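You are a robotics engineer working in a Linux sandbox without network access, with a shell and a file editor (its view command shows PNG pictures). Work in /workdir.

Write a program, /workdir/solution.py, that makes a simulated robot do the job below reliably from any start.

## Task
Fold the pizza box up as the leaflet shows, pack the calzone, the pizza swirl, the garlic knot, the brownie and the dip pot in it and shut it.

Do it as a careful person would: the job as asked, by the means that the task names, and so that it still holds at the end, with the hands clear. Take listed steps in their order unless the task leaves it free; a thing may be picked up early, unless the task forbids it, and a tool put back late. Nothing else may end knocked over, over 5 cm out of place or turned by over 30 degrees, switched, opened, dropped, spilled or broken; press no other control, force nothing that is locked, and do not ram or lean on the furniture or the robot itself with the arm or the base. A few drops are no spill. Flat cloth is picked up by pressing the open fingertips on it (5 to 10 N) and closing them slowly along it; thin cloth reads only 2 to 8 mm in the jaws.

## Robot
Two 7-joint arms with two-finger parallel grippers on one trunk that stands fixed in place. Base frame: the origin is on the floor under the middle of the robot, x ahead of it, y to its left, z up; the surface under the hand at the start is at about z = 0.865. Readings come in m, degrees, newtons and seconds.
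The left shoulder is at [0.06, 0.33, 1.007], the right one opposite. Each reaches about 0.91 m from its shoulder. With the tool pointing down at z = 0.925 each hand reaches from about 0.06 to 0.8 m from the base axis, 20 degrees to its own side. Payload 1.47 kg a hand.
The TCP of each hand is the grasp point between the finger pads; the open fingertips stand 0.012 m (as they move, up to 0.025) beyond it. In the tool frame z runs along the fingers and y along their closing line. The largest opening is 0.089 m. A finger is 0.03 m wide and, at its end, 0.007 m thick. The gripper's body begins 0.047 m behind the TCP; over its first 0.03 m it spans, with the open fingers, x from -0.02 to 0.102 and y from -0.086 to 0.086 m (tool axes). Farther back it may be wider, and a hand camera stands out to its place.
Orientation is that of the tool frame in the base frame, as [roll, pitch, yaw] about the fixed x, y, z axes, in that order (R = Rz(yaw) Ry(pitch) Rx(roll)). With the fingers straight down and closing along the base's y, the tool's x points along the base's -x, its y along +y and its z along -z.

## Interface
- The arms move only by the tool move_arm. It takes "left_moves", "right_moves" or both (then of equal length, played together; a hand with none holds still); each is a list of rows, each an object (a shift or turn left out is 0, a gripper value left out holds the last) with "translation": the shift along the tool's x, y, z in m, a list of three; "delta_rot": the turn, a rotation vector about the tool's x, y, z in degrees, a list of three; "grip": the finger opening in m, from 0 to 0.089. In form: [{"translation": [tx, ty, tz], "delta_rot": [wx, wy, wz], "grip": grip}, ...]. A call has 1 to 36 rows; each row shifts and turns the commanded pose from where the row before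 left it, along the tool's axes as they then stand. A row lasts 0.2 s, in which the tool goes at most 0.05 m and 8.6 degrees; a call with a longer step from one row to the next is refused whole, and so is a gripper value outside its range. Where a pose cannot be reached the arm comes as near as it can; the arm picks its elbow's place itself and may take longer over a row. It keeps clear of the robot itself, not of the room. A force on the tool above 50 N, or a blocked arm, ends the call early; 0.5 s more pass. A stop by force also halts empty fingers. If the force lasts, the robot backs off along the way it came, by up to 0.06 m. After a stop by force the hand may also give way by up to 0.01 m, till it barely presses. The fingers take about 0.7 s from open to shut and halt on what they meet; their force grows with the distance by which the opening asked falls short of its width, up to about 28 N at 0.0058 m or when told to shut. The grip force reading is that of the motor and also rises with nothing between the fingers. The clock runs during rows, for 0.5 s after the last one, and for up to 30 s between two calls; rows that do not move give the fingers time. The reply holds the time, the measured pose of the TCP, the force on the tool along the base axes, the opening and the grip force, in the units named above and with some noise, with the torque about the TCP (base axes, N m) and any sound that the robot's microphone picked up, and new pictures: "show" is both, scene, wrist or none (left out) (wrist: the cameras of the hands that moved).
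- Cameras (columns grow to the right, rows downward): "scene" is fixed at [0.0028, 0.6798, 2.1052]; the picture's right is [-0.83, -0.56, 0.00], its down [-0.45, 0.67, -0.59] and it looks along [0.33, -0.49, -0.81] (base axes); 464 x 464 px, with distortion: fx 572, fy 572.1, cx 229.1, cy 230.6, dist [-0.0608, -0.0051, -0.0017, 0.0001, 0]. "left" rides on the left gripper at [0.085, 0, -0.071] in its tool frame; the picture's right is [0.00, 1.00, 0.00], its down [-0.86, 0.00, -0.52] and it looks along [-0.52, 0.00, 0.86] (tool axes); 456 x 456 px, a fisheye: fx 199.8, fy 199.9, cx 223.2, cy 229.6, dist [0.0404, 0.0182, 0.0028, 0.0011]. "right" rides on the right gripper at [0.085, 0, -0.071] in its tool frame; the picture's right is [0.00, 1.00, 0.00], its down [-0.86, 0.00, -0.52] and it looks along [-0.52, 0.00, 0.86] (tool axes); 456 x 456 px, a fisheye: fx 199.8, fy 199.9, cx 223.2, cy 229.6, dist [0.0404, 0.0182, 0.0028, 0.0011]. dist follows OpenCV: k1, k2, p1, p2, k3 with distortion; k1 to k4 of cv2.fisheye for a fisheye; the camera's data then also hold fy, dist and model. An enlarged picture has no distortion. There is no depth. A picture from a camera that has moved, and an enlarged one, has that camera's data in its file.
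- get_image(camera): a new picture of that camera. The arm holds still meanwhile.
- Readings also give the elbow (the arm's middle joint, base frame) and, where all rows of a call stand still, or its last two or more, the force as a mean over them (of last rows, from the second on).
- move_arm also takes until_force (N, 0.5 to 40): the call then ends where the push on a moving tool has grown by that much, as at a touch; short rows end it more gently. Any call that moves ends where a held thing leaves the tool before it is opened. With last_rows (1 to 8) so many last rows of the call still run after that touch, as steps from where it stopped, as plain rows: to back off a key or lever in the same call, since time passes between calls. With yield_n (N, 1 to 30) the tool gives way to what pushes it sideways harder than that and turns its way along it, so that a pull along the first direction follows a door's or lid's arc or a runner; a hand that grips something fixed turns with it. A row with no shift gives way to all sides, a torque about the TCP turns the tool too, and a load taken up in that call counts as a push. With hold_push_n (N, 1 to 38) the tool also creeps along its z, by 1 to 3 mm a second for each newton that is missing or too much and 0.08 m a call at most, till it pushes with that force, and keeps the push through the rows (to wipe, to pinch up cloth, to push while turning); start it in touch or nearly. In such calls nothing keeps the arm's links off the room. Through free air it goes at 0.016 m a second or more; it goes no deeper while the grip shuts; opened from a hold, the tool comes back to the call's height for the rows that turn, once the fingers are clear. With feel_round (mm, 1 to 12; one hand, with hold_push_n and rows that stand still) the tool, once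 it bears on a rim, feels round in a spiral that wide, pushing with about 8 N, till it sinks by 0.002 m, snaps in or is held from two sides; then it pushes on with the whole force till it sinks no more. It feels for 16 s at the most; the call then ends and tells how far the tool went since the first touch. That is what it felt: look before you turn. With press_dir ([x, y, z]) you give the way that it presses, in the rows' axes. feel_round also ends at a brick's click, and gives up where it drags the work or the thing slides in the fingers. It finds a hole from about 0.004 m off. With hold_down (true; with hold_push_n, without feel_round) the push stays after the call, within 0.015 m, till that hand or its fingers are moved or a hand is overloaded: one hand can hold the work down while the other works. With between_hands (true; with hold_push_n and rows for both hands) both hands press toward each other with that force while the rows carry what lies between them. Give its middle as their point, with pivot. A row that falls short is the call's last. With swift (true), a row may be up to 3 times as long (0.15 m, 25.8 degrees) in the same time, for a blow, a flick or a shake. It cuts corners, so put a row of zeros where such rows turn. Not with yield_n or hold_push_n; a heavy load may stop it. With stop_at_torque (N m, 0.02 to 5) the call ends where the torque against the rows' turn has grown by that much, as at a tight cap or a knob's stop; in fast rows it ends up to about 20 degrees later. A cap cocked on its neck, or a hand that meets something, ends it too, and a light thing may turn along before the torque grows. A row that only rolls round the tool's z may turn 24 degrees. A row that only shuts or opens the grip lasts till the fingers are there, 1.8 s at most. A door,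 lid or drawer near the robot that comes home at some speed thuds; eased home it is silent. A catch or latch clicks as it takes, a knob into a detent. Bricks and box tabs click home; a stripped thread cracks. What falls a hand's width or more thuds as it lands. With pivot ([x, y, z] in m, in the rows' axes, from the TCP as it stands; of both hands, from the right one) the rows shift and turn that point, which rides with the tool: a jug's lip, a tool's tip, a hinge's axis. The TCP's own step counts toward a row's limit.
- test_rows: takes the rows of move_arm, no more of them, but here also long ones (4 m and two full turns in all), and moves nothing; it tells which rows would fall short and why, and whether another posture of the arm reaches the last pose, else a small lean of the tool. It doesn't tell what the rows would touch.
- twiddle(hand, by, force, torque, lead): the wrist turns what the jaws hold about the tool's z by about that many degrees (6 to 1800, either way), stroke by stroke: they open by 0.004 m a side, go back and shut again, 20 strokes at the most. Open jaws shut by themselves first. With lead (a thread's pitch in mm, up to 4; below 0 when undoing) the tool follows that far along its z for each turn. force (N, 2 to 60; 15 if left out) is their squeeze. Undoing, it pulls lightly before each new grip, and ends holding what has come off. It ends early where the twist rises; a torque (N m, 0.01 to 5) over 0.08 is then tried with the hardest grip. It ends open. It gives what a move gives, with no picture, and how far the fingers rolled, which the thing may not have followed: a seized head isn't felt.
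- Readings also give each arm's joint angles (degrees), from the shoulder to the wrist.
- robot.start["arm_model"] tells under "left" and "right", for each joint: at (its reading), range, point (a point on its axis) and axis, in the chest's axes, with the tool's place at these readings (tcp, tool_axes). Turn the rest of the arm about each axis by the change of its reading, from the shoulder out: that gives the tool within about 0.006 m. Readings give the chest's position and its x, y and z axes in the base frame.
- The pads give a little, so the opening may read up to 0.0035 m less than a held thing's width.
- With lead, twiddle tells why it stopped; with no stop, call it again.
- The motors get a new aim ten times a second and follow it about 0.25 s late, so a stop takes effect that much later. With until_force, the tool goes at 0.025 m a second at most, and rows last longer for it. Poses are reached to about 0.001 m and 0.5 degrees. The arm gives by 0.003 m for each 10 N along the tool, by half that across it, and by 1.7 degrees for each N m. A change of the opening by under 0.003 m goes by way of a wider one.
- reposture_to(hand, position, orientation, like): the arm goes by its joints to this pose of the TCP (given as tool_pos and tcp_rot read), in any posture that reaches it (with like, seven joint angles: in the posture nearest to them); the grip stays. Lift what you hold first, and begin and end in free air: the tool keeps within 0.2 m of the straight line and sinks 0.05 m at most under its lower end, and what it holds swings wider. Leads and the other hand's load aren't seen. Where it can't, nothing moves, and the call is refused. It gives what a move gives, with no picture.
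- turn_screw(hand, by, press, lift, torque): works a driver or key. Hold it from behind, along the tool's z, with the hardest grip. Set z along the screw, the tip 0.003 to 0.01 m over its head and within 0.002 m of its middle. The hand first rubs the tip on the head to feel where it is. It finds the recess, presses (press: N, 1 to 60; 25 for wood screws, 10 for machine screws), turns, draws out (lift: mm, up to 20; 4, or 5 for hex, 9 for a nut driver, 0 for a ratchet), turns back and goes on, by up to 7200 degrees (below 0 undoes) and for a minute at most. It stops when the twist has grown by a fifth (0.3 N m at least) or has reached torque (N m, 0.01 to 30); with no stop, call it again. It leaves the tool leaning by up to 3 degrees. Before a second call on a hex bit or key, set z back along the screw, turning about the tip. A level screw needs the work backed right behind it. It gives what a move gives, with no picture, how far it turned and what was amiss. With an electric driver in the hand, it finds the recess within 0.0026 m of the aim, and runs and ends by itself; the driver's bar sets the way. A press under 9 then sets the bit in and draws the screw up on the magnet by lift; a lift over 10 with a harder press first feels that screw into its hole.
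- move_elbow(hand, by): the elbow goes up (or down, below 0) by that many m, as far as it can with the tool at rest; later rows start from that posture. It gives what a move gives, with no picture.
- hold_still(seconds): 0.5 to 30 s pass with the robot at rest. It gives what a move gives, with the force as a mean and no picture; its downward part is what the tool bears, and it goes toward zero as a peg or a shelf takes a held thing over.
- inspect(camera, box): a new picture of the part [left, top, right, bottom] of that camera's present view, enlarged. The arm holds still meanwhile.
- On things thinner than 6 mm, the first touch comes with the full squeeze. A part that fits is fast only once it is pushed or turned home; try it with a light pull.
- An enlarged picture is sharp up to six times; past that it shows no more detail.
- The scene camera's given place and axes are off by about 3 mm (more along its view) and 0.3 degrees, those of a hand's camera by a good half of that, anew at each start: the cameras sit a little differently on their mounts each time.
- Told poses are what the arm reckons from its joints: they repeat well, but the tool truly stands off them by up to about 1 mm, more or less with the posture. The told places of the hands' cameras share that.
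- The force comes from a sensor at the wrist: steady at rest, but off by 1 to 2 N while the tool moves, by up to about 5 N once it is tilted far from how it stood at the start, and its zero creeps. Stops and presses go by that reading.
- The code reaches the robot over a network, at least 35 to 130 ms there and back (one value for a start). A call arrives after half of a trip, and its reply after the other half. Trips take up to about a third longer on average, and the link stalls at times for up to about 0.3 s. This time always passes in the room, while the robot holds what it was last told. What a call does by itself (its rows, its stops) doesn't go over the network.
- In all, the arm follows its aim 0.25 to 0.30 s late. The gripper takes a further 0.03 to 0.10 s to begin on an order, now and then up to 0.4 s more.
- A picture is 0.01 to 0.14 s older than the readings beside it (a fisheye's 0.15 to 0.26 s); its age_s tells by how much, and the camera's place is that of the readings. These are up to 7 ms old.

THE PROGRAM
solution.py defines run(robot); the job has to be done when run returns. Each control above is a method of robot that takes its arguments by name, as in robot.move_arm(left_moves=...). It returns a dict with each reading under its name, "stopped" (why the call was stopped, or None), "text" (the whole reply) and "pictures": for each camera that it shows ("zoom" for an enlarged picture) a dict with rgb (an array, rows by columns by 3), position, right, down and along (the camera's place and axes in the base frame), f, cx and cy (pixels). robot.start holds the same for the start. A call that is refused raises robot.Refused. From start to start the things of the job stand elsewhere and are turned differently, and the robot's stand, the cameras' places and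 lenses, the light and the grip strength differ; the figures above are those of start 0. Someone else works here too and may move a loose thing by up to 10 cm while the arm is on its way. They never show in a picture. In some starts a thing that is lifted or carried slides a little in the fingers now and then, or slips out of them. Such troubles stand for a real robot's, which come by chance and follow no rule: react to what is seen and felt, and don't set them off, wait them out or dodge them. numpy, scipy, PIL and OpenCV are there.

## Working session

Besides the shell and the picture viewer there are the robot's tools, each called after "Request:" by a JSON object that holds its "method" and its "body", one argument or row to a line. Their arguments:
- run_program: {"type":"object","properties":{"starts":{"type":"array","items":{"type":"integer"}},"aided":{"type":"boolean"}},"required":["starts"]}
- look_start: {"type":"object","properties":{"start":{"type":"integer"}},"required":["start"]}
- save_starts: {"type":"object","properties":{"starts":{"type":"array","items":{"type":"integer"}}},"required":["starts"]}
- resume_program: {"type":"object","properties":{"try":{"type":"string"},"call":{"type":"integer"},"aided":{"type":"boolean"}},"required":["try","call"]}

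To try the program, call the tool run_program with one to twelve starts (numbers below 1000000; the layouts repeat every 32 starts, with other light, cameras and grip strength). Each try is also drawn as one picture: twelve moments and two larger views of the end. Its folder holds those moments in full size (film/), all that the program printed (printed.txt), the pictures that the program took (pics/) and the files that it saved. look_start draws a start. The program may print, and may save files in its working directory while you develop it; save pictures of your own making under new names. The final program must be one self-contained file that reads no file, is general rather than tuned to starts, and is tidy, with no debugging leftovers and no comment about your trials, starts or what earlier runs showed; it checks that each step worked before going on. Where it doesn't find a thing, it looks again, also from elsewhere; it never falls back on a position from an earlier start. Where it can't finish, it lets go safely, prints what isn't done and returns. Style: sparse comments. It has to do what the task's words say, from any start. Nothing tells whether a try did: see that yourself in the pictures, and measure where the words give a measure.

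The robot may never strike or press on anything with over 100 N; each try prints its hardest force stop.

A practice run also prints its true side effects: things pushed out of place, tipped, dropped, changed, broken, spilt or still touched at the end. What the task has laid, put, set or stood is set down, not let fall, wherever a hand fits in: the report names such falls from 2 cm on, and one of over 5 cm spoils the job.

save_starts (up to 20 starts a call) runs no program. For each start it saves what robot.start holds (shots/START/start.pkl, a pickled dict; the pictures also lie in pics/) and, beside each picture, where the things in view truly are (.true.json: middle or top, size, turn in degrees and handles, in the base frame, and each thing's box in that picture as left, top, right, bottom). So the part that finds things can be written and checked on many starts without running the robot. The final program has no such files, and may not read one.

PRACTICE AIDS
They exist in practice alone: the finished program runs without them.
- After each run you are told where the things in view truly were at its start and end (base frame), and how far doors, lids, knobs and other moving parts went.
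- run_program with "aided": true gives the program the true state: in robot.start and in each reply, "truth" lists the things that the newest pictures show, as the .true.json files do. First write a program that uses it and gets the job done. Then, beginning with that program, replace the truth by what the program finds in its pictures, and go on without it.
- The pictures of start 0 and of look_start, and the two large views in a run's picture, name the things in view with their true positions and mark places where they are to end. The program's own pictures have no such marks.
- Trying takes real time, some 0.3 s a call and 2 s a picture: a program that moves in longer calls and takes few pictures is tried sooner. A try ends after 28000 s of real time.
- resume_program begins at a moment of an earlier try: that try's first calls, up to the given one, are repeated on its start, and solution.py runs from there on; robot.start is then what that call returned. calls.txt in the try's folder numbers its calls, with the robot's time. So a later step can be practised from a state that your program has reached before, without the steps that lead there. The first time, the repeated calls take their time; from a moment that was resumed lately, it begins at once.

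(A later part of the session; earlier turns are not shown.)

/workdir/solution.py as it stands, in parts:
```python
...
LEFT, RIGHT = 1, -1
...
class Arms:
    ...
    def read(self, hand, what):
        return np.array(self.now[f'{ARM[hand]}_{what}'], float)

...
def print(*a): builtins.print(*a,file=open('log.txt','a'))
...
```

```bash
cd /workdir && cat src/e_job.py src/z_run.py
```

```text
# ---------------------------------------------------------------- the job

GRIP_HEIGHT, POT = 3, 'dip pot'
SLOTS = {'calzone': (4, 0), 'pizza swirl': (55, -36), 'garlic knot': (-45, -36), 'brownie': (-45, 36), 'dip pot': (55, 36)}


def sided(hand, lean_x=0, lean_out=0):
    """Jaws closing along X, the camera on the hand's own side."""
    return 270 * hand, lean_x, lean_out * hand


def lid_point(angle, along, above, y):
    """A point of the lid while it stands in line with the back wall."""
    return 91.6 + along * cos(angle) - above * sin(angle), y, 1.5 + along * sin(angle) + above * cos(angle)


def finger_corners(middle, yaw, width):
    """The outer corners of fingers that are open round a thing."""
    return [middle + rot(Z, yaw) @ vec(x, y * (width / 2 + 14), 0) for x in (-12, 12) for y in (-1, 1)]


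def wall_room(middle, corners):
    """How far the corners stay from the box's walls, on the same side of them as the middle."""
    outside = np.sign(np.abs(middle[:2]).max() - 87)
    return min(outside * (np.abs(corner[:2]).max() - 87) for corner in corners)


class Job:
    def __init__(self, robot):
        self.robot, self.arms = robot, Arms(robot)
        self.angles, self.views, self.food, self.served, self.white = {}, [], {}, {}, {}
        self.mounts, self.missing, self.upset = {hand: np.zeros(6) for hand in ARM}, list(FOODS), False

    @contextmanager
    def guarded(self):
        """Where a move is stopped or refused, let go and carry on with what follows."""
        try:
            yield
        except (Failed, self.robot.Refused) as trouble:
            print(trouble)
            self.upset = True
            self.let_go()

    def let_go(self):
        """Open whatever is pinched, take both hands up and away from the lid, and turn a flipped wrist back."""
        arms = self.arms
        for hand in ARM:
            arms.settle(hand)
            flipped = arms.read(hand, 'joint angles')[5] < 0
            with suppress(Failed, self.robot.Refused):
                if arms.gap(hand) > 1.2 and self.holds(hand):
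                    arms.insist(hand, [arms.aims[hand]._replace(gap=arms.gap(hand) + 16, rows=4)])
                arms.insist(hand, [arms.rise(hand, 260 if flipped else 150)])
                (x, y, _), aim = arms.tip(hand), arms.aims[hand]
                if x > 40 and abs(y) < 150:
                    arms.insist(hand, [aim._replace(tcp=aim.tcp + rot(Z, arms.frame[2]) @ Y * (170 * hand - y))])
            if flipped:
                arms.unwind(hand, 0)

    # Looking

    def view(self, hand):
        arms, picture = self.arms, self.robot.get_image(camera=ARM[hand])['pictures'][ARM[hand]]
        view = View(picture, [(*arms.tool(h), arms.gap(h)) for h in ARM], self.white[hand])
        view.mount(self.mounts[hand], arms.tool(hand)[1])
        return view

    def stand_back(self, x=20, height=165):
        arms = self.arms
        arms.move({hand: arms.over(hand, At((x, 115 * hand, height), sided(hand, 0, 4)), height) for hand in ARM})
        for hand in ARM:
            arms.unwind(hand)

    def look(self, *hinges, options=({},), x=20, height=165):
        """Find the box anew with both hand cameras.

        It measures the hinges (name, least, most), and takes the likeliest of the sets of angles in options.
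        """
        known = set(PANELS).difference(*[(name, *CARRIES.get(name, ())) for name, _, _ in hinges])

        def fit(option, span):
            angles = {**self.angles, **option}
            pose = fit_pose(self.views, angles, self.arms.frame, span, span / 4, known)[0]
            for name, low, high in hinges:
                angles[name] = fit_hinge(self.views, angles, pose, name, low, high)
            return (*fit_pose(self.views, angles, pose, 3, 1), angles)

        for more, span in ((0, 14), (0, 130), (60, 200)):
            if span != 130:
                self.stand_back(x, height + more)
                self.views = [self.view(hand) for hand in ARM]
            pose, match, angles = max((fit(option, span) for option in options), key=lambda found: found[1])
            if match > .42:
                self.arms.frame, self.angles, self.upset = pose, angles, False
                return match
        raise Failed('the box is not to be seen')

    def survey(self):
        """Find the flat box, the table's edges and what else is on it, and calibrate the hand cameras on the box."""
        arms = self.arms

        def fitted():
            return [(hand, view, arms.tool(hand)[1], fit_pose([view], {}, arms.frame)[0]) for hand, view in zip(ARM, self.views)]

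        for hand in ARM:
            self.white[hand] = View(self.robot.start['pictures'][ARM[hand]]).white
            if arms.read(hand, 'joint angles')[6] > 0:
                arms.unwind(hand)
        self.views = [self.view(hand) for hand in ARM]
        arms.frame = fit_pose(self.views[1:], {}, vec(480, -180, 0), 200, 45)[0]
        for _ in range(4):
            before, shots = arms.frame, fitted()
            self.look()
            shots += fitted()
            if np.abs(arms.frame - before).max() < 9:
                break
            arms.move({hand: [At((0, 125 * hand, 180), (180 * hand, 0, 4 * hand))] for hand in ARM})
            self.views = [self.view(hand) for hand in ARM]
        arms.frame, self.mounts = calibrate(shots)
        lane = find_lane([view for _, view, _, _ in shots], arms.frame)
        if lane is None:
            raise Failed("the table's edge is not to be seen")
        self.front_edge, self.right_edge, self.things = lane
        arms.elbow_room = max(115, -185 - self.right_edge)
        return True

    # Folding

    def hold_and_reach(self, worker, start, hold_x, force, bias=0):
        """The other hand pins the card down at hold_x while the worker goes to its start."""
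        arms, holder = self.arms, -worker
        pin = [At((hold_x, 36 * holder, z), sided(holder, 0, 22), floor=6, rows=rows) for z, rows in ((24, 1), (0, 3))]
        arms.move({holder: arms.over(holder, pin[0], 100) + pin[1:], worker: arms.over(worker, start, 100)})
        arms.press(holder, force, (0, bias * worker))

    def crease(self, hand, name, x, push, top, dip, hold_x):
        """Catch a flat panel by its edge, turn it over past upright, and let it spring back."""
        arms, (hinge, edge) = self.arms, np.percentile(np.abs(PANELS[name][3])[:, 1], (0, 100))
        width, standing = edge - hinge, self.angles.get(name, 0)
        far = np.linalg.norm((to_world(arms.frame, (x, hand * edge, 0)) - shoulder(hand))[:2])

        def at(out, z, rows=1):
            return At((x, hand * (hinge + out), z), sided(hand, np.interp(far, (690, 780), (-6, -28))), 0, NARROW_SIDE, rows)

        def face(angle):
            r = width - 7
            return r * cos(angle) + 1.5 * sin(angle), 1.5 + r * sin(angle) - 1.5 * cos(angle)

        def catch(r):
            arms.go(hand, at(width + 7, 6, 3))
            idle = arms.read(hand, 'force')
            for _ in range(3):
                arms.go(hand, at(width + 7, -4), until_force=3, step=2)
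                z = arms.tip(hand, NARROW_SIDE)[2]
                if z < 3:
                    break
            else:
                if hand == LEFT:
                    arms.go(hand, at(width + 7, 80))
                    self.slide(arms.frame - (0, 20, 0))
                raise Failed('something lies under the finger')
            arms.go(hand, at(r, z, 8), *[at(r * cos(a), z + r * sin(a), 2) for a in range(6, 61, 6)])
            if standing > 20 or np.linalg.norm(arms.read(hand, 'force') - idle) > 5:
                return True
            arms.go(hand, at(width + 7, 50, 2))
            return False

        self.hold_and_reach(hand, at(width + 7, 20), hold_x, 28, .15)
        if standing > 50:
            z = .55 * width
        elif any(catch(width - push - more) for more in (0, 3, 5)):
            z = arms.tip(hand, NARROW_SIDE)[2] - 2.5
        else:
            return
        out, down = face(top)
        arms.go(hand, at(15, z, 3), at(6, z + 1, 2), *[at(*face(a), 2) for a in [*range(100, top, 10), top]],
                at(out + .2 * dip, down - dip, 4))
        arms.wait(8)
        arms.go(hand, *[at(*face(a), 2) for a in range(top, 60, -10)], at(24, 70))

    def raise_side(self, hand):
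        name, ears = f'{ARM[hand]} side', [f'{ARM[hand]} {end} ear' for end in ('front', 'back')]
        with self.guarded():
            self.crease(hand, name, -10, 10, 150, 17, -10)
        self.angles.update({name: 92, **{ear: -37 for ear in ears}})
        self.look((name, 0, 120), *[(ear, -60, 20) for ear in ears])
        return self.angles[name] > 80

    def slide(self, target):
        """Carry the box over the table by its right side wall."""
        arms, start = self.arms, self.arms.frame.copy()
        lean = np.interp(max(start[0], target[0]), (440, 560), (8, -8))

        def there():
            return (np.abs(target - arms.frame - (0, 5, 0)) < (14, 10, 3)).all()

        def at(z, gap, rows=3):
            return At((0, -86.5, z), (-180, lean, 0), gap, rows=rows, rigid=True)

        if there():
            return True
        arms.move({RIGHT: arms.over(RIGHT, at(70, 36), 120), LEFT: [At((-30, 230, 200), sided(LEFT, 0, 10))]})
        arms.go(RIGHT, at(26, 36), at(26, 0, 4))
        if arms.gap(RIGHT) > 1.2:
            way = []
            for share in np.linspace(0, 1, 13):
                arms.frame = start + (target - start) * (share ** 1.5, share ** .7, share ** .7)
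                way.append(at(27, 0, 2).resolve(RIGHT, arms.frame))
            arms.go(RIGHT, *way, at(26, 0, 2))
        arms.go(RIGHT, at(26, 36, 4), at(80, 36))
        self.look()
        return there()

    def fold_ear(self, hand, end, hold):
        arms = self.arms

        def at(out, inward, lean=20, z=15, rows=2):
            return At((end * (88.2 + out), hand * (86.5 - inward), z), sided(hand, -6 * end, lean), rows=rows, floor=6)

        if hold:
            self.hold_and_reach(hand, at(48, -64), 0, 15)
        else:
            arms.go(hand, *arms.over(hand, at(48, -64), 70))
        arms.go(hand, at(48, -40), at(51, -20), at(51, 0), at(45, 16), at(34, 27), at(18, 35), at(0, 42, 5),
                at(-18, 44, 5, 11), at(-27, 31, 5, 11, 3))
        arms.wait(4 if end > 0 else 1.5)
        arms.go(hand, at(-20, 45, 5), at(25, 45, 5, rows=3), at(25, 45, 5, 70))

    def fold_ears(self, hand):
        ears = {f'{ARM[hand]} back ear': 1, f'{ARM[hand]} front ear': -1}
        with self.guarded():
            for turn, end in enumerate(end for ear, end in ears.items() if self.angles[ear] <= 70):
                self.fold_ear(hand, end, turn == 0)
        self.angles.update(dict.fromkeys(ears, 88))
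        self.look((f'{ARM[hand]} side', 70, 110), *[(ear, -50, 130) for ear in ears])
        return all(self.angles[ear] > 70 for ear in ears)

    def square_sides(self):
        arms = self.arms

        def at(hand, y, z, rows=1):
            return At((-40, hand * y, z), sided(hand, -6), 0, NARROW_SIDE, rows)

        arms.move({hand: arms.over(hand, at(hand, 108, 36), 80) for hand in ARM})
        arms.move({hand: [at(hand, 86.5, 36, 8), at(hand, 86.5, 36), at(hand, 104, 36, 6), at(hand, 104, 80)] for hand in ARM})
        sides = [f'{side} side' for side in ARM.values()]
        self.look(*[(side, 70, 110) for side in sides], *[(f'{side} front ear', 60, 120) for side in ARM.values()])
        return all(self.angles[side] > 86 for side in sides)

    def roll_front(self):
        arms, hand, y = self.arms, LEFT, 18

        def back(x, z, rows):
            return At((x, y, z), sided(hand, -10, 16), 0, (0, 13.3 * hand, -20), rows)

        def tip(x, z, rows=2):
            return At((x, y, z), sided(hand, 0, 12), 0, (0, 6.5 * hand, 0), rows)

        def jaw(x, z, gap, lean=0, finger=1):
            return At((x, y, z), sided(hand, lean, 10), gap, (0, finger * hand * gap / 2, 0), 3)

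        def over_wall(x, z, gap=0, rows=3):
            return At((x, y, z), sided(hand, 0, 8), gap, rows=rows)

        standing = self.angles.get('front', 0)
        if standing < 25:
            self.hold_and_reach(hand, back(-208, 30, 1), 60, 22)
            arc = [back(-91.6 - 95.5 * cos(a), 1.5 + 95.5 * sin(a), 2) for a in (4, 8, 12, *range(16, 47, 6), 54, 62, 70)]
            arms.go(hand, back(-202, 1.5, 3), back(-187, 1.5, 6), *arc)
            arms.go(hand, tip(-110, 80), tip(-94, 84, 3),
                    *[tip(-88 + 37 * sin(a) - 3 * cos(a), 51 + 36 * cos(a)) for a in range(15, 91, 15)])
            arms.insist(hand, [jaw(-52, 51, gap, 8) for gap in (0, 25, 52)] + [jaw(-52, 50, 52, -22), jaw(-52, 42, 50, -22)])
        elif standing < 80:
            self.hold_and_reach(hand, jaw(-145, 70, 85, -30, -1), 60, 22)
            arms.insist(hand, [jaw(*pose, -1) for pose in (
                (-140, 30, 85, -30), (-112, 38, 85, -30), (-92, 42, 85, -30),
                (-92, 42, 50, -28), (-92, 32, 45, -22), (-93, 22, 45, -22))])
        else:
            self.hold_and_reach(hand, over_wall(-86, 70, 36), 60, 22)
            arms.insist(hand, [over_wall(-86, 13, 36, 6)])
        if standing < 80:
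            arms.insist(hand, [jaw(*pose) for pose in (
                (-53, 32, 48, -22), (-57, 23, 42, -16), (-63, 16, 33, -7),
                (-66, 12, 29), (-70, 12, 24), (-74, 13, 20), (-79, 14, 15), (-84, 15, 10), (-88, 15, 0))])
        if arms.gap(hand) > 10.5 or standing > 80:
            arms.insist(hand, [over_wall(-87, 13, max(22, arms.gap(hand)), 4), over_wall(-88, 15, 0, 5)])
        jammed, wide = arms.gap(hand) > 18, arms.gap(hand) + 21
        arms.insist(hand, [over_wall(-88, 15, wide, 6), over_wall(-88, 70, wide)])
        if not jammed:
            arms.insist(hand, [over_wall(-86, 70, 0, 4), over_wall(-86, 60)])
            arms.go(hand, over_wall(-86, 40, rows=1), until_force=15)

    def fold_front(self):
        clicks = self.arms.clicks
        with self.guarded():
            self.roll_front()
        stages = (89, 84, 95), (53, 42, 70), (53, 53, 35), (42, 30, 66), (32, 42, 28), (20, 20, 20), (10, 10, 10), (0, 0, 0)
        self.look(options=[dict(zip(('front', 'rim', 'inner'), stage)) for stage in stages])
        return self.angles['front'] == 89 and self.arms.clicks > clicks

    def fold_wing(self, hand):
        name = f'{ARM[hand]} wing'
        with self.guarded():
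            self.crease(hand, name, 202, 13, 166, 0, 195)
        self.angles[name] = 94
        self.look((name, 0, 120), x=110)
        return self.angles[name] > 89

    def crease_lid(self):
        """The right hand lifts the lid by its wing; the left one then turns the flap in."""
        arms, rest, bent = self.arms, self.angles.get('back', 0), self.angles.get('flap', 0)
        lean, slant = np.interp(arms.frame[0], (435, 540), (14, -4)), self.angles['right wing'] - 90

        def wing(angle, gap=0, above=22, rows=2):
            att = attitude_of(rot(Y, -angle) @ attitude(-180, lean, slant), RIGHT)
< truncated lines 317-420 >
...iss = crossing(above.eye, first[name].point, aslant.eye, second[name].point)
                height = point[2] - TABLE - food.height
                turned = (first[name].yaw - second[name].yaw + 45) % 90 - 45 if food.shape > 2 else 0
                if miss < 5 and -15 < height < 30 and abs(turned) < 15:
                    self.food.update(first)
                    on_board, board = board_round(above, food, first[name])
                    support = CARD if np.abs(rough[:2]).max() < 87 else BOARD * on_board
                    middle = at_height(above.eye, point, max(support, height - 5) + food.height)
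                    return to_local(arms.frame, middle) - food.height * Z, () if support else to_local(arms.frame, board)
        return None

    def holds(self, hand):
        """Whether the fingers squeeze something; a weak reading is taken again."""
        forces = [self.arms.read(hand, 'finger_force')]
        while len(forces) < 3 and np.mean(forces) < .8:
            self.arms.wait(.5)
            forces.append(self.arms.read(hand, 'finger_force'))
        return np.mean(forces) > .35

    def push_box_off(self, x):
        """Push the left wall away, with a finger to either side of what lies against it at x."""
        arms = self.arms

        def at(y, z, rows=1):
            return At((np.clip(x, 10, 35), y, z), sided(LEFT), 80, NARROW_SIDE, rows)

        self.park(RIGHT)
        arms.go(LEFT, *arms.over(LEFT, at(97, 60), 100))
        arms.go(LEFT, at(97, 38), until_force=3, step=4)
        z = arms.tip(LEFT)[2] + 1
        arms.go(LEFT, at(97, z), at(57, z, 12), at(65, z), at(65, 100))
        arms.frame = arms.frame - 30 * Y
        self.look_at_open_box()

    def draw_in(self, hand, foot):
        """Draw a food that lies in the box off the wall, with a light touch on its top."""
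        arms, att, inner = self.arms, (180 * hand, 0, 0), np.clip(foot, -40, 40)
        arms.go(hand, At((*foot[:2], 72), att), At((*foot[:2], 58), att))
        if arms.go(hand, At((*foot[:2], 12), att), until_force=2, step=2):
            z = arms.tip(hand)[2] - 3.5
            arms.go(hand, At((*foot[:2], z), att, rows=3), At((*inner[:2], z), att, rows=10))
        arms.go(hand, arms.rise(hand, 72))

    def stand_pot_up(self, hand, point):
        """If the pot lies on its side there, take it by its rim and tip it onto its base where it was served."""
        arms, width = self.arms, FOODS[POT].width

        def lid_from(spot):
            above = At((*to_local(arms.frame, spot)[:2], 105), (180 * hand, 0, 0), 80, (85, 0, 0))
            arms.go(hand, arms.rise(hand, 100), above)
            view = self.view(hand)
            return view.eye, green_patch(view, self.window(point, 80))

        for _ in range(2):
            above, lid = lid_from(point)
            if not len(lid):
                return
            point = lid.mean(0)
        _, (long, short, _), (_, axis, _) = np.linalg.svd(lid - point, full_matrices=False)
        # The lid's face shows from one end of the pot's axis only.
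        aslant, face = max((lid_from(point + way * axis) for way in (-70, 70)), key=lambda seen: len(seen[1]))
        if short > .8 * long or not len(face):
            return
        rim = to_local(arms.frame, crossing(above, point, aslant, face.mean(0))[0])
        x, y, _ = axis * np.sign(axis @ (point - aslant))
        att = attitude_of(attitude(np.degrees(np.arctan2(y, x)), 0, 0), hand) - (arms.frame[2], 0, 0)
        rim[2] = np.clip(rim[2], 22, 40)
        if self.pick(hand, POT, rim - 15 * Z, att, ()):
            x, y, _ = to_local(arms.frame, self.served[POT].point)
            way = At((*rim[:2], 68), att, width, rows=4), At((x, y, 68), (90 * hand, 0, 0), width)
            tipped = At((x, y, 45), (90 * hand, 0, 45 * hand), width, rigid=True)
            arms.insist(hand, [arms.holding(hand, waypoint) for waypoint in (*way, tipped)], step=28)
            self.set_down(hand, BOARD + 10, width + 16)
            self.food[POT] = self.served[POT]

    def pick(self, hand, name, foot, att, edge):
        """Close on a food no harder than it takes to lift it. Gives its foot as felt, and the fingers' gap."""
        arms, food = self.arms, FOODS[name]
        wide = food.width + 13

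        def at(z, gap, rows=2):
            return At(foot + z * Z, att, gap, rows=rows)

        if wall_room(foot, finger_corners(foot, att[0], food.width)) < 5:
            if foot[1] > 87:
                self.push_box_off(foot[0])
            elif np.abs(foot[:2]).max() < 87 and name != POT:
                self.draw_in(hand, foot)
            return None
        arms.go(hand, at(72 - foot[2], wide, 1), at(30 if np.abs(foot[:2]).max() > 150 else 56, wide))
        if arms.go(hand, at(1.5, wide), until_force=3, step=4):
            higher = arms.tip(hand)[2] - foot[2]
            if higher > 9:
                if len(edge) and higher < BOARD + 4:
                    # A finger stands on the board's edge: push the food clear with it.
                    across = rot(Z, att[0]) @ Y
                    arms.go(hand, at(higher + 1.5, wide))
                    foot = foot - 32 * across * np.sign((edge.mean(0) - foot) @ across)
                    arms.go(hand, at(higher + 1.5, wide), until_force=4, step=4)
                arms.insist(hand, [arms.rise(hand, 65)])
                return None
            foot = foot + higher * Z
        for gap in food.width - food.squeeze - vec(0, 2):
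            arms.close(hand, at(GRIP_HEIGHT, gap, 1))
            if self.holds(hand):
                return foot, gap
            arms.insist(hand, [at(GRIP_HEIGHT + 1, wide)])
        arms.go(hand, at(65, wide))
        return None

    def pack(self, name):
        arms, food = self.arms, FOODS[name]
        if name not in self.food:
            self.search(name)
        slot, start = vec(*SLOTS[name], CARD), to_local(arms.frame, self.food[name].point)
        hand = min(ARM, key=lambda h: max(650, *[np.linalg.norm((to_world(arms.frame, p) - shoulder(h))[:2]) - 15 * h
                                                 for p in (start, slot)]) - h)
        self.park(-hand, start[1])
        arms.go(hand, arms.rise(hand, 125))
        arms.unwind(hand)
        aimed = self.aim_at(hand, name)
        if not aimed:
            lost = self.food.pop(name)
            if name == POT and POT in self.served:
                self.stand_pot_up(hand, lost.point)
            return False
        self.served.setdefault(name, self.food[name])
        foot, edge = aimed
        att = self.grasp(hand, name, edge)
        held = self.pick(hand, name, foot, att, edge)
        if not held:
            return False
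        foot, gap = held
        turned = sided(hand) if food.length > food.width else (180 * hand, 0, 0)

        def at(point, z, att=turned, rows=1):
            return arms.holding(hand, At((*point[:2], z + GRIP_HEIGHT), att, gap, rows=rows))

        def carry(*way, **options):
            arms.go(hand, *way, **options)
            return self.holds(hand)

        # Low over the table, and high only to cross the wall, far from its corners.
        beside = foot[1] > 87
        gate, height = ((0, 135), 41) if beside else (slot, 55)
        try:
            kept = carry(at(foot, foot[2] + 10, att, rows=3)) and carry(at(foot, height, att), at(gate, height), step=28)
            if kept and beside:
                self.glance(hand)
                arms.insist(hand, [at(gate, 55, rows=2), at(slot, 55)], step=25)
                kept = self.holds(hand)
            kept = kept and carry(at(slot, 30, rows=2))
        finally:
            self.set_down(hand, CARD + GRIP_HEIGHT - .5, food.width + 7)
        self.food.pop(name)
        return name in self.packed(hand) and kept

    def set_down(self, hand, lowest, gap):
        """Lower the fingertips till something bears them or they are that low, open, and rise."""
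        arms = self.arms

        def at(z, gap=None, rows=1):
            aim = arms.aims[hand]
            return Aim(aim.tcp + (z - arms.tip(hand)[2]) * Z, aim.att, gap, rows)

        arms.go(hand, at(lowest), until_force=3, step=4)
        z = arms.tip(hand)[2]
        arms.insist(hand, [at(z + 1, gap, 4), at(max(z + 30, 75), gap, 4)])

    def glance(self, hand):
        """How far one camera, from where it is, sees the box off its place. A large shift is taken over."""
        views = [self.view(hand)]
        pose, match = fit_pose(views, self.angles, self.arms.frame, 6, 2)
        if match < .4:
            farther = fit_pose(views, self.angles, self.arms.frame, 130, 32)
            if farther[1] >= .4:
                pose, match = farther
        if match < .3:
            raise Failed('the box is not where it was')
        shift = np.abs(pose - self.arms.frame).max()
        if match >= .4 and shift > 8:
            self.arms.frame = pose
        return shift

    def packed(self, hand):
        """The foods that lie in the box, where neither the flap nor the wings will meet them."""
        arms, names, above = self.arms, [], At((-70, 0, 125), (180 * hand, 0, 0), 80)
        arms.go(hand, arms.rise(hand, 110), above)
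        if self.glance(hand) > 5:
            self.look_at_open_box()
            self.park(-hand)
            arms.go(hand, above)
        for name, seen in self.spy(hand, arms.frame, CARD)[1].items():
            food, (x, y, _) = FOODS[name], to_local(arms.frame, seen.point)
            half = np.abs(rot(Z, seen.yaw - arms.frame[2])[:2, :2]) @ (food.length - food.width, 0) / 2 + food.width / 2
            if x - half[0] > -74 and x + half[0] < 96 and abs(y) + half[1] < 77:
                names.append(name)
        return names

    def pack_all(self):
        """Pack what is missing and count it. A food that can't be picked waits till the others are out of its way."""
        for name in self.missing:
            self.attempt(lambda: self.pack(name), 4)
        hand = min(ARM, key=lambda h: np.linalg.norm(self.arms.tip(h)))
        self.park(-hand)
        self.food.clear()
        packed = self.packed(hand)
        self.missing = [name for name in FOODS if name not in packed]
        if self.missing:
            print('Not in the box yet:', ', '.join(self.missing))
        return not self.missing

    # Shutting

    def shut_lid(self):
        """The right hand draws the lid over; the left one holds the box and then tucks the flap in."""
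        arms, y = self.arms, -30

        def wall(z, gap, rows=3):
            return At((-88.2, 25 + .47 * z, z), (90, 0, 25), gap, rows=rows, rigid=True)

        def hook(angle, out=0):
            point = vec(*lid_point(angle, 220.4, -1.5, y)) + out * X
            return At(point, (-180, -8 * (90 - angle) / 60, -10), 0, (-15.2, 0, -18), 2)

        def top(angle, along, rows=2):
            point = 91.6 - along * cos(angle) + 1.5 * sin(angle), y, 50.2 + along * sin(angle) + 1.5 * cos(angle)
            return At(point, (-180, 0, -12), 0, NARROW_SIDE, rows)

        def stop(x, z):
            return At((x, 0, z), (0, -25, 0), 70, NARROW_SIDE, 3)

        def tuck(x, z):
            return At((x, 20, z), (0, -10, 20), 0, NARROW_SIDE, 3)

        rest, ready = int(self.angles['back']), At((-150, 40, 80), (0, -15, 15), 70)
        if rest + self.angles['lid'] < 125:
            behind = [At((x, -170, 200), (-180, 0, -10)) for x in (20, 290)] if rest > 35 else [hook(75, 60)]
            rest = min(rest, 35)
            arms.move({LEFT: arms.over(LEFT, wall(80, 22), 130), RIGHT: [arms.rise(RIGHT, 200), *behind]})
            arms.go(LEFT, wall(32, 22), wall(32, 0))
            arms.go(RIGHT, *arms.over(RIGHT, hook(rest, 25), 200), *[hook(a) for a in np.linspace(rest, 86, 8)], top(88, 140))
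            arms.wait(3)
            arms.go(RIGHT, *[top(t, 140, 1) for t in (98, 108, 118)])
            arms.insist(LEFT, [wall(32, 22), wall(75, 22), ready])
        else:
            arms.move({LEFT: arms.over(LEFT, ready, 200), RIGHT: arms.over(RIGHT, top(118, 140), 200)})
        arms.go(LEFT, stop(-110, 35), stop(-93.5, 35))
        try:
            arms.go(RIGHT, *[top(t, 140, 1) for t in (108, 98)], top(85, 110), top(70, 105), top(60, 100))
            if arms.go(RIGHT, top(50, 95), top(42, 90), top(36, 85), top(30, 80), until_force=12):
                raise Failed('the lid catches on something')
            arms.go(RIGHT, top(25, 65, 3), top(20, 50, 3))
        finally:
            arms.go(LEFT, stop(-122, 40), tuck(-125, 80))
        arms.go(LEFT, tuck(-108, 80), tuck(-104, 78), tuck(-97, 71), tuck(-88, 63), tuck(-76, 57))
        arms.go(RIGHT, top(24, 70, 3), *[top(t, 80, 3) for t in (18, 12, 6)], top(2, 80))
        arms.go(LEFT, tuck(-110, 62), tuck(-130, 120))
        arms.go(RIGHT, top(-1.5, 80, 3))
        arms.wait(6)
        arms.go(RIGHT, top(10, 80, 6), top(40, 95, 3))

    def close_box(self):
        with self.guarded():
            self.shut_lid()
        with suppress(Failed):
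            self.look(options=[dict(back=88, lid=93.5, flap=86)], height=200)
            if ring_shows(self.views, self.angles, self.arms.frame):
                return True
        self.look(('lid', -10, 100), options=[dict(back=back, flap=50) for back in range(30, 91, 10)], height=200)
        return False

    # The whole job

    def attempt(self, step, tries=5):
        for _ in range(tries):
            with self.guarded():
                if self.upset:
                    self.look(height=200)
                if step():
                    return True
        return False

    def steps(self):
        return [
            ('raise the right side', lambda: self.raise_side(RIGHT)),
            ('make room on the left', lambda: self.shift(485, 40, (-170, 170, 180), (170, 360, 135))),
            ('raise the left side', lambda: self.raise_side(LEFT)),
            ('turn the left ears in', lambda: self.fold_ears(LEFT)),
            ('turn the right ears in', lambda: self.fold_ears(RIGHT)),
            ("bring the front wall to the table's edge",
             lambda: self.shift(min(435, self.front_edge + 160), 40, (-200, 360, 120), (175, 225, 170))),
            ('square the sides', self.square_sides),
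            ('roll the front wall over', self.fold_front),
            ('crease the right wing', lambda: self.fold_wing(RIGHT)),
            ('crease the left wing', lambda: self.fold_wing(LEFT)),
            ('slide the box onto the table',
             lambda: self.shift(480 if self.arms.elbow_room < 140 else 435, 108, (-110, 360, 115))),
            ('raise the lid and turn its flap in', self.raise_lid),
            ('pack the food', self.pack_all),
            ('shut the lid', self.close_box),
        ]



def run(robot):
    job = Job(robot)
    left = [('find the box', job.survey), *job.steps()]
    while left and job.attempt(left[0][1]):
        del left[0]
    job.let_go()
    print('Not done: ' + ', '.join(name for name, _ in left) if left else 'The box is folded, packed and shut.')
```

```bash
cd /workdir && sed -n 312,425p src/e_job.py
```

```text
        arms, rest, bent = self.arms, self.angles.get('back', 0), self.angles.get('flap', 0)
        lean, slant = np.interp(arms.frame[0], (435, 540), (14, -4)), self.angles['right wing'] - 90

        def wing(angle, gap=0, above=22, rows=2):
            att = attitude_of(rot(Y, -angle) @ attitude(-180, lean, slant), RIGHT)
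            return At(lid_point(angle, 115, above, above * sin(slant) - 82.2), att, gap, rows=rows, rigid=True)

        def flap(angle, y=52, gap=0, rows=2):
            point = lid_point(88, 220.4, 0, y) + 30 * vec(cos(88 + angle), 0, sin(88 + angle))
            return At(point, (272 - angle, 0, 85), gap, rows=rows, rigid=True)

        self.hold_and_reach(RIGHT, wing(rest, 30, 60), 10, 20)
        # With the elbow off to the inside, the lift would lead the wrist through its straight pose.
        arms.unwind(RIGHT, 5)
        arms.go(RIGHT, wing(rest, 30, 60), wing(rest, 30, rows=3), wing(rest, rows=4))
        arms.go(RIGHT, *[wing(a) for a in (5, *range(10, 81, 10), 88) if a > rest])
        arms.go(LEFT, *arms.over(LEFT, flap(bent, 130, 50), 200))
        arms.go(LEFT, flap(bent, 52, 50, 4), flap(bent, rows=5))
        arms.go(LEFT, *[flap(max(a, bent)) for a in (*range(10, 71, 10), 76, 82, 88)])
        arms.wait(6)
        arms.go(LEFT, *[flap(a) for a in (80, 70, 60, 52)], flap(52, 52, 30, 3), flap(52, 130, 30, 3))
        arms.go(RIGHT, *[wing(a) for a in (80, 70, 60, 50, 42)], wing(42, 30, rows=4), wing(42, 30, 70, 3))

    def raise_lid(self):
        with self.guarded():
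            self.crease_lid()
        self.angles.update(back=30, lid=0, flap=50)
        self.look_at_open_box()
        return self.angles['flap'] > 35

    def look_at_open_box(self):
        self.look(('back', 0, 70), ('lid', -20, 30), ('flap', 0, 100), height=200)

    def shift(self, x, inside, *needs):
        """Slide the box square to the table near x, at least so far inside its front edge.

        For each need (from X, to X, Y) nothing else may stand nearer than Y on the box's left.
        """
        x = np.clip(x, self.front_edge + inside, self.front_edge + 225)
        ahead, aside = (self.things - (x, 0)).T
        free = [aside[(ahead > first) & (ahead < last)].min(initial=np.inf) - room for first, last, room in needs]
        return self.slide(vec(x, min(max(-175, self.right_edge + 200), *free), 0))

    # Packing

    def window(self, middle, span):
        return (max(middle[0] - span, self.front_edge - 10), min(middle[0] + span, self.front_edge + 330),
                middle[1] - span, middle[1] + span)

    def spy(self, hand, middle, support=BOARD, span=150):
        """Note the food that a hand's camera shows round a point of the base frame."""
        view = self.view(hand)
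        found = find_food(view, self.window(middle, span), support, self.food)
        self.food.update(found)
        return view, found

    def search(self, name):
        arms = self.arms
        self.park(RIGHT)
        lane_end, green = self.things[:, 1].min(initial=arms.frame[1] + 400), ()
        for y in (lane_end + 170, arms.frame[1] + 30, lane_end + 340, lane_end + 40):
            spot = vec(self.front_edge + 50, y, TABLE + 185)
            arms.go(LEFT, arms.rise(LEFT, 150), At(to_local(arms.frame, spot), (180, 0, 0), 80))
            view, found = self.spy(LEFT, spot + 100 * X, span=260)
            if name in found:
                return
            green = max(green, green_patch(view, self.window(spot + 100 * X, 260)), key=len)
        if name != POT or not len(green):
            raise Failed(f'the {name} is not to be seen')
        self.food[name] = Sighting(green.mean(0), 0, 0)

    def park(self, hand, beyond=0):
        spot = (-10, -235, 200) if hand == RIGHT else (-60, max(beyond, 0) + 310, 220)
        if np.linalg.norm(self.arms.tip(hand) - spot) > 60:
            self.arms.go(hand, self.arms.rise(hand, 150), At(spot, (180 * hand, 0, 0), 60))

    def grasp(self, hand, name, edge=()):
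        """The attitude, its yaw near 180, at which the fingers have the most room beside a food."""
        frame, food = self.arms.frame, FOODS[name]
        middle = to_local(frame, self.food[name].point)
        others = [to_local(frame, seen.point) for other, seen in self.food.items() if other != name]
        period = 180 if food.length > food.width else 90 if food.shape > 2 else 15
        first = (self.food[name].yaw - frame[2]) % period if period > 15 else 0

        def merit(yaw):
            corners = finger_corners(middle, yaw, food.width)
            gaps = [np.linalg.norm((corner - other)[:2]) - 30 for corner in corners for other in others]
            gaps += [np.linalg.norm((edge - corner)[:, :2], axis=1).min() - 7 for corner in corners if len(edge)]
            return min(*gaps, wall_room(middle, corners) - 9, 5) - abs(yaw - 180) / 30

        return max(90 + (np.arange(first, 180, period) - 90) % 180, key=merit) - 360 * (hand == RIGHT), 0, 0

    def aim_at(self, hand, name):
        """Look from straight above and from over the jaws, till both agree.

        Gives the food's foot, and the points of the board's edge if it lies beside that.
        """
        arms, food = self.arms, FOODS[name]
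        for _ in range(4):
            rough = to_local(arms.frame, self.food[name].point)
            arms.go(hand, arms.rise(hand, 90), At((*rough[:2], 105), self.grasp(hand, name), food.width + 30, (85, 0, 0)))
            above, first = self.spy(hand, self.food[name].point)
            if name not in first:
                break
            rough = to_local(arms.frame, first[name].point)
            arms.go(hand, At((*rough[:2], 72), self.grasp(hand, name), food.width + 30))
            aslant, second = self.spy(hand, first[name].point, span=90)
            if name in second:
                point, miss = crossing(above.eye, first[name].point, aslant.eye, second[name].point)
                height = point[2] - TABLE - food.height
                turned = (first[name].yaw - second[name].yaw + 45) % 90 - 45 if food.shape > 2 else 0
                if miss < 5 and -15 < height < 30 and abs(turned) < 15:
                    self.food.update(first)
                    on_board, board = board_round(above, food, first[name])
```

```bash
cd /workdir && python3 - <<'E'
p='src/e_job.py'
s=open(p).read()
old="""        spot = (-10, -235, 200) if hand == RIGHT else (-60, max(beyond, 0) + 310, 220)
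"""
new="""        right = max(-235, self.right_edge - 60 - self.arms.frame[1])
        spot = (-10, right, 200) if hand == RIGHT else (-60, max(beyond, 0) + 310, 220)
"""
assert old in s
open(p,'w').write(s.replace(old,new))
E
./mk final; wc -l solution.py; grep -n -i "truth\|open(\|pickle\|savefig\|imwrite" solution.py; python3 -m pyflakes solution.py 2>&1 | head; python3 - <<'E'
import ast,builtins,re
src=open('/workdir/solution.py').read()
t=ast.parse(src)
defs=set();uses=set();attrs=set();meths=set()
for n in ast.walk(t):
    if isinstance(n,(ast.FunctionDef,ast.ClassDef)): defs.add(n.name); meths.add(n.name)
    elif isinstance(n,ast.arg): defs.add(n.arg)
    elif isinstance(n,ast.Name):
        (uses if isinstance(n.ctx,ast.Load) else defs).add(n.id)
    elif isinstance(n,ast.alias): defs.add((n.asname or n.name).split('.')[0])
    elif isinstance(n,ast.ExceptHandler) and n.name: defs.add(n.name)
    elif isinstance(n,ast.Attribute): attrs.add(n.attr)
print('undefined',uses-defs-set(dir(builtins)))
print('unused',defs-uses-attrs)
print(max(len(l) for l in src.split('\n')))
E
cp -r src dev/src_073
```

```text
1446 solution.py
python3.13: No module named pyflakes
undefined set()
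unused {'_', 'run', '__init__'}
129
```

Request:
{"method": "run_program", "body": {
  "starts": [148,149,150,151,152,153,154,155,156,157,158,159]
}}

```text
start 148: the program ran to its end; ended at 649 s after 282 calls; force stops 1, the hardest at 50 N; side effects: none; picture: runs/073_start148/film.png
truly, at the start (base frame, m): pizza box middle [0.366, -0.21, 0.866], turned -99.0 degrees; calzone middle [0.386, -0.01, 0.888], turned -178.0 degrees; pizza box inside top [0.368, -0.21, 0.868], turned -99.0 degrees; pizza swirl middle [0.349, 0.144, 0.886], turned 92.0 degrees; garlic knot middle [0.43, 0.14, 0.888], turned 92.0 degrees; brownie middle [0.428, 0.062, 0.887], turned 92.0 degrees; dip pot middle [0.346, 0.064, 0.888], turned 92.0 degrees; pizza box left side middle [0.383, -0.101, 0.866], turned to 0.0 degrees (shut 90.0, open 0.0); serving board middle [0.388, 0.063, 0.871], turned 88.0 degrees; pizza box front wall middle [0.252, -0.193, 0.866], turned to -0.0 degrees (shut 90.0, open 0.0); pizza box left front ear middle [0.267, -0.083, 0.866], turned to -0.0 degrees (shut 90.0, open 0.0); pizza box wall top middle [0.225, -0.188, 0.866], turned to -0.0 degrees (shut 90.0, open 0.0); pizza box back wall middle [0.481, -0.228, 0.866], turned to -0.0 degrees (shut 90.0, open 0.0); pizza box left back ear middle [0.497, -0.118, 0.866], turned to 0.0 degrees (shut 90.0, open 0.0); pizza box right side middle [0.35, -0.32, 0.866], turned to 0.0 degrees (shut 90.0, open 0.0); pizza box inner wall middle [0.198, -0.184, 0.866], turned to -0.0 degrees (shut 90.0, open 0.0)
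truly, at the end (base frame, m): pizza box left lid wing middle [0.435, -0.101, 0.894], turned to 93.2 degrees (shut 90.0, open 0.0); pizza box right lid wing middle [0.433, -0.262, 0.894], turned to 94.1 degrees (shut 90.0, open 0.0); pizza box left side middle [0.431, -0.095, 0.891], turned to 89.9 degrees (shut 90.0, open 0.0); pizza box right side middle [0.429, -0.268, 0.891], turned to 91.3 degrees (shut 90.0, open 0.0); pizza box lid middle [0.437, -0.182, 0.913], turned to 93.5 degrees (shut 90.0, open 0.0); pizza box wall top middle [0.341, -0.181, 0.915], turned to 84.4 degrees (shut 90.0, open 0.0); pizza box back wall middle [0.522, -0.183, 0.891], turned to 87.4 degrees (shut 90.0, open 0.0); pizza box lid flap middle [0.35, -0.181, 0.892], turned to 86.2 degrees (shut 90.0, open 0.0); pizza box inner wall middle [0.345, -0.181, 0.892], turned to 94.7 degrees (shut 90.0, open 0.0); pizza box front wall middle [0.338, -0.181, 0.891], turned to 89.4 degrees (shut 90.0, open 0.0); serving board middle [0.388, 0.063, 0.871], turned 88.0 degrees; slice of bread middle [0.595, 0.09, 0.893], turned -80.0 degrees; wooden board middle [0.685, 0.07, 0.876], turned -2.0 degrees; bread roll middle [0.745, 0.06, 0.91]; toaster browning dial middle [0.642, 0.27, 0.903], turned to 100.0 degrees (shut 0.0, open 250.0)
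truly, parts that move: pizza box left side turns from 90 (shut) to 0 (open) degrees: 0 at the start, 0 to 157.5 on the way, 89.9 at the end; pizza box front wall turns from 90 (shut) to 0 (open) degrees: -0 at the start, -0 to 90.5 on the way, 89.4 at the end; pizza box left front ear turns from 90 (shut) to 0 (open) degrees: -0 at the start, -67.4 to 155.3 on the way, 89.6 at the end; pizza box wall top turns from 90 (shut) to 0 (open) degrees: -0 at the start, -0 to 93.6 on the way, 84.4 at the end; pizza box back wall turns from 90 (shut) to 0 (open) degrees: -0 at the start, -0.2 to 90.5 on the way, 87.4 at the end; pizza box left back ear turns from 90 (shut) to 0 (open) degrees: 0 at the start, -67.4 to 154 on the way, 89.4 at the end; pizza box right side turns from 90 (shut) to 0 (open) degrees: 0 at the start, 0 to 157.9 on the way, 91.3 at the end; pizza box inner wall turns from 90 (shut) to 0 (open) degrees: -0 at the start, -0 to 109 on the way, 94.7 at the end
stopped in row 9 (left hand): the force on the tool passed its limit at 50 N (the readings are from after the stop); the commanded pose is now the measured one
The box is folded, packed and shut.

start 149: the program ran to its end; ended at 613 s after 272 calls; force stops 0; side effects: none; picture: runs/073_start149/film.png
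truly, at the start (base frame, m): pizza box middle [0.558, -0.221, 0.866], turned -96.0 degrees; calzone middle [0.492, 0.276, 0.888], turned -5.0 degrees; pizza box inside top [0.559, -0.221, 0.868], turned -96.0 degrees; pizza swirl middle [0.508, 0.117, 0.886], turned -95.0 degrees; garlic knot middle [0.427, 0.132, 0.888], turned -95.0 degrees; brownie middle [0.44, 0.209, 0.887], turned -95.0 degrees; dip pot middle [0.521, 0.196, 0.888], turned -95.0 degrees; pizza box left front ear middle [0.451, -0.099, 0.866], turned to -0.0 degrees (shut 90.0, open 0.0); pizza box inner wall middle [0.388, -0.204, 0.866], turned to 0.0 degrees (shut 90.0, open 0.0); pizza box wall top middle [0.415, -0.207, 0.866], turned to -0.0 degrees (shut 90.0, open 0.0); pizza box front wall middle [0.442, -0.21, 0.866], turned to -0.0 degrees (shut 90.0, open 0.0); pizza box left side middle [0.568, -0.111, 0.866], turned to 0.0 degrees (shut 90.0, open 0.0); pizza box right front ear middle [0.43, -0.319, 0.866], turned to -0.0 degrees (shut 90.0, open 0.0); serving board middle [0.479, 0.203, 0.871], turned -99.0 degrees; pizza box right side middle [0.547, -0.331, 0.866], turned to 0.0 degrees (shut 90.0, open 0.0); pizza box left back ear middle [0.683, -0.122, 0.866], turned to 0.0 degrees (shut 90.0, open 0.0)
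truly, at the end (base frame, m): pizza box right lid wing middle [0.438, -0.262, 0.893], turned to 94.1 degrees (shut 90.0, open 0.0); pizza box left lid wing middle [0.443, -0.1, 0.893], turned to 93.5 degrees (shut 90.0, open 0.0); pizza box left side middle [0.439, -0.095, 0.891], turned to 90.7 degrees (shut 90.0, open 0.0); pizza box right side middle [0.433, -0.267, 0.891], turned to 90.7 degrees (shut 90.0, open 0.0); pizza box lid middle [0.443, -0.181, 0.912], turned to 94.3 degrees (shut 90.0, open 0.0); pizza box back wall middle [0.528, -0.184, 0.891], turned to 87.5 degrees (shut 90.0, open 0.0); pizza box wall top middle [0.347, -0.178, 0.915], turned to 84.6 degrees (shut 90.0, open 0.0); pizza box lid flap middle [0.356, -0.179, 0.889], turned to 85.4 degrees (shut 90.0, open 0.0); pizza box inner wall middle [0.351, -0.178, 0.892], turned to 94.5 degrees (shut 90.0, open 0.0); pizza box front wall middle [0.344, -0.178, 0.891], turned to 89.4 degrees (shut 90.0, open 0.0); slice of bread middle [0.695, 0.09, 0.893], turned -80.0 degrees; serving board middle [0.479, 0.203, 0.871], turned -99.0 degrees; wooden board middle [0.785, 0.07, 0.876], turned -2.0 degrees; bread roll middle [0.845, 0.06, 0.91]
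truly, parts that move: pizza box left front ear turns from 90 (shut) to 0 (open) degrees: -0 at the start, -62.9 to 158.7 on the way, 89.6 at the end; pizza box inner wall turns from 90 (shut) to 0 (open) degrees: 0 at the start, 0 to 109.1 on the way, 94.5 at the end; pizza box wall top turns from 90 (shut) to 0 (open) degrees: -0 at the start, -0 to 92 on the way, 84.6 at the end; pizza box front wall turns from 90 (shut) to 0 (open) degrees: -0 at the start, -0 to 90.6 on the way, 89.4 at the end; pizza box left side turns from 90 (shut) to 0 (open) degrees: 0 at the start, 0 to 156.1 on the way, 90.7 at the end; pizza box right front ear turns from 90 (shut) to 0 (open) degrees: -0 at the start, -68 to 156 on the way, 89.6 at the end; pizza box right side turns from 90 (shut) to 0 (open) degrees: 0 at the start, 0 to 157.6 on the way, 90.7 at the end; pizza box left back ear turns from 90 (shut) to 0 (open) degrees: 0 at the start, -62.9 to 154.3 on the way, 89.5 at the end
The box is folded, packed and shut.

start 150: the program ran to its end; ended at 644 s after 292 calls; force stops 0; side effects: none; picture: runs/073_start150/film.png
truly, at the start (base frame, m): pizza box middle [0.443, -0.174, 0.866], turned -84.0 degrees; calzone middle [0.365, 0.169, 0.888], turned 4.0 degrees; pizza box inside top [0.445, -0.174, 0.868], turned -84.0 degrees; pizza swirl middle [0.406, 0.015, 0.886], turned -86.0 degrees; garlic knot middle [0.324, 0.018, 0.888], turned -86.0 degrees; brownie middle [0.324, 0.096, 0.887], turned -86.0 degrees; dip pot middle [0.406, 0.095, 0.888], turned -86.0 degrees; serving board middle [0.364, 0.096, 0.871], turned -90.0 degrees; pizza box front wall middle [0.328, -0.185, 0.866], turned to -0.0 degrees (shut 90.0, open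 0.0); pizza box wall top middle [0.301, -0.188, 0.866], turned to -0.0 degrees (shut 90.0, open 0.0); slice of bread middle [0.595, 0.19, 0.893], turned -80.0 degrees; pizza box inner wall middle [0.274, -0.191, 0.866], turned to 0.0 degrees (shut 90.0, open 0.0); pizza box left side middle [0.432, -0.064, 0.866], turned to 0.0 degrees (shut 90.0, open 0.0); pizza box right front ear middle [0.337, -0.296, 0.866], turned to -0.0 degrees (shut 90.0, open 0.0); pizza box left front ear middle [0.315, -0.076, 0.866], turned to -0.0 degrees (shut 90.0, open 0.0); pizza box right side middle [0.454, -0.284, 0.866], turned to 0.0 degrees (shut 90.0, open 0.0)
truly, at the end (base frame, m): pizza box left lid wing middle [0.437, -0.101, 0.894], turned to 94.0 degrees (shut 90.0, open 0.0); pizza box right lid wing middle [0.436, -0.262, 0.894], turned to 95.0 degrees (shut 90.0, open 0.0); pizza box left side middle [0.432, -0.096, 0.891], turned to 90.2 degrees (shut 90.0, open 0.0); pizza box right side middle [0.432, -0.268, 0.891], turned to 90.8 degrees (shut 90.0, open 0.0); pizza box lid middle [0.439, -0.182, 0.913], turned to 93.7 degrees (shut 90.0, open 0.0); pizza box wall top middle [0.344, -0.182, 0.915], turned to 84.0 degrees (shut 90.0, open 0.0); pizza box back wall middle [0.525, -0.182, 0.891], turned to 87.5 degrees (shut 90.0, open 0.0); pizza box lid flap middle [0.352, -0.182, 0.891], turned to 86.0 degrees (shut 90.0, open 0.0); pizza box inner wall middle [0.347, -0.182, 0.892], turned to 95.1 degrees (shut 90.0, open 0.0); pizza box front wall middle [0.34, -0.182, 0.891], turned to 89.4 degrees (shut 90.0, open 0.0); serving board middle [0.364, 0.096, 0.871], turned -90.0 degrees; slice of bread middle [0.595, 0.19, 0.893], turned -80.0 degrees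; wooden board middle [0.685, 0.17, 0.876], turned -2.0 degrees; bread roll middle [0.745, 0.16, 0.91]
truly, parts that move: pizza box front wall turns from 90 (shut) to 0 (open) degrees: -0 at the start, -0 to 90.5 on the way, 89.4 at the end; pizza box wall top turns from 90 (shut) to 0 (open) degrees: -0 at the start, -0 to 92.1 on the way, 84 at the end; pizza box inner wall turns from 90 (shut) to 0 (open) degrees: 0 at the start, 0 to 109.7 on the way, 95.1 at the end; pizza box left side turns from 90 (shut) to 0 (open) degrees: 0 at the start, 0 to 157.7 on the way, 90.2 at the end; pizza box right front ear turns from 90 (shut) to 0 (open) degrees: -0 at the start, -68.6 to 157.4 on the way, 89.6 at the end; pizza box left front ear turns from 90 (shut) to 0 (open) degrees: -0 at the start, -68.5 to 155.7 on the way, 89.6 at the end; pizza box right side turns from 90 (shut) to 0 (open) degrees: 0 at the start, 0 to 157.7 on the way, 90.8 at the end; pizza box left back ear turns from 90 (shut) to 0 (open) degrees: 0 at the start, -68.4 to 153.5 on the way, 89.4 at the end
The box is folded, packed and shut.

start 151: the program ran to its end; ended at 633 s after 275 calls; force stops 0; side effects: none; picture: runs/073_start151/film.png
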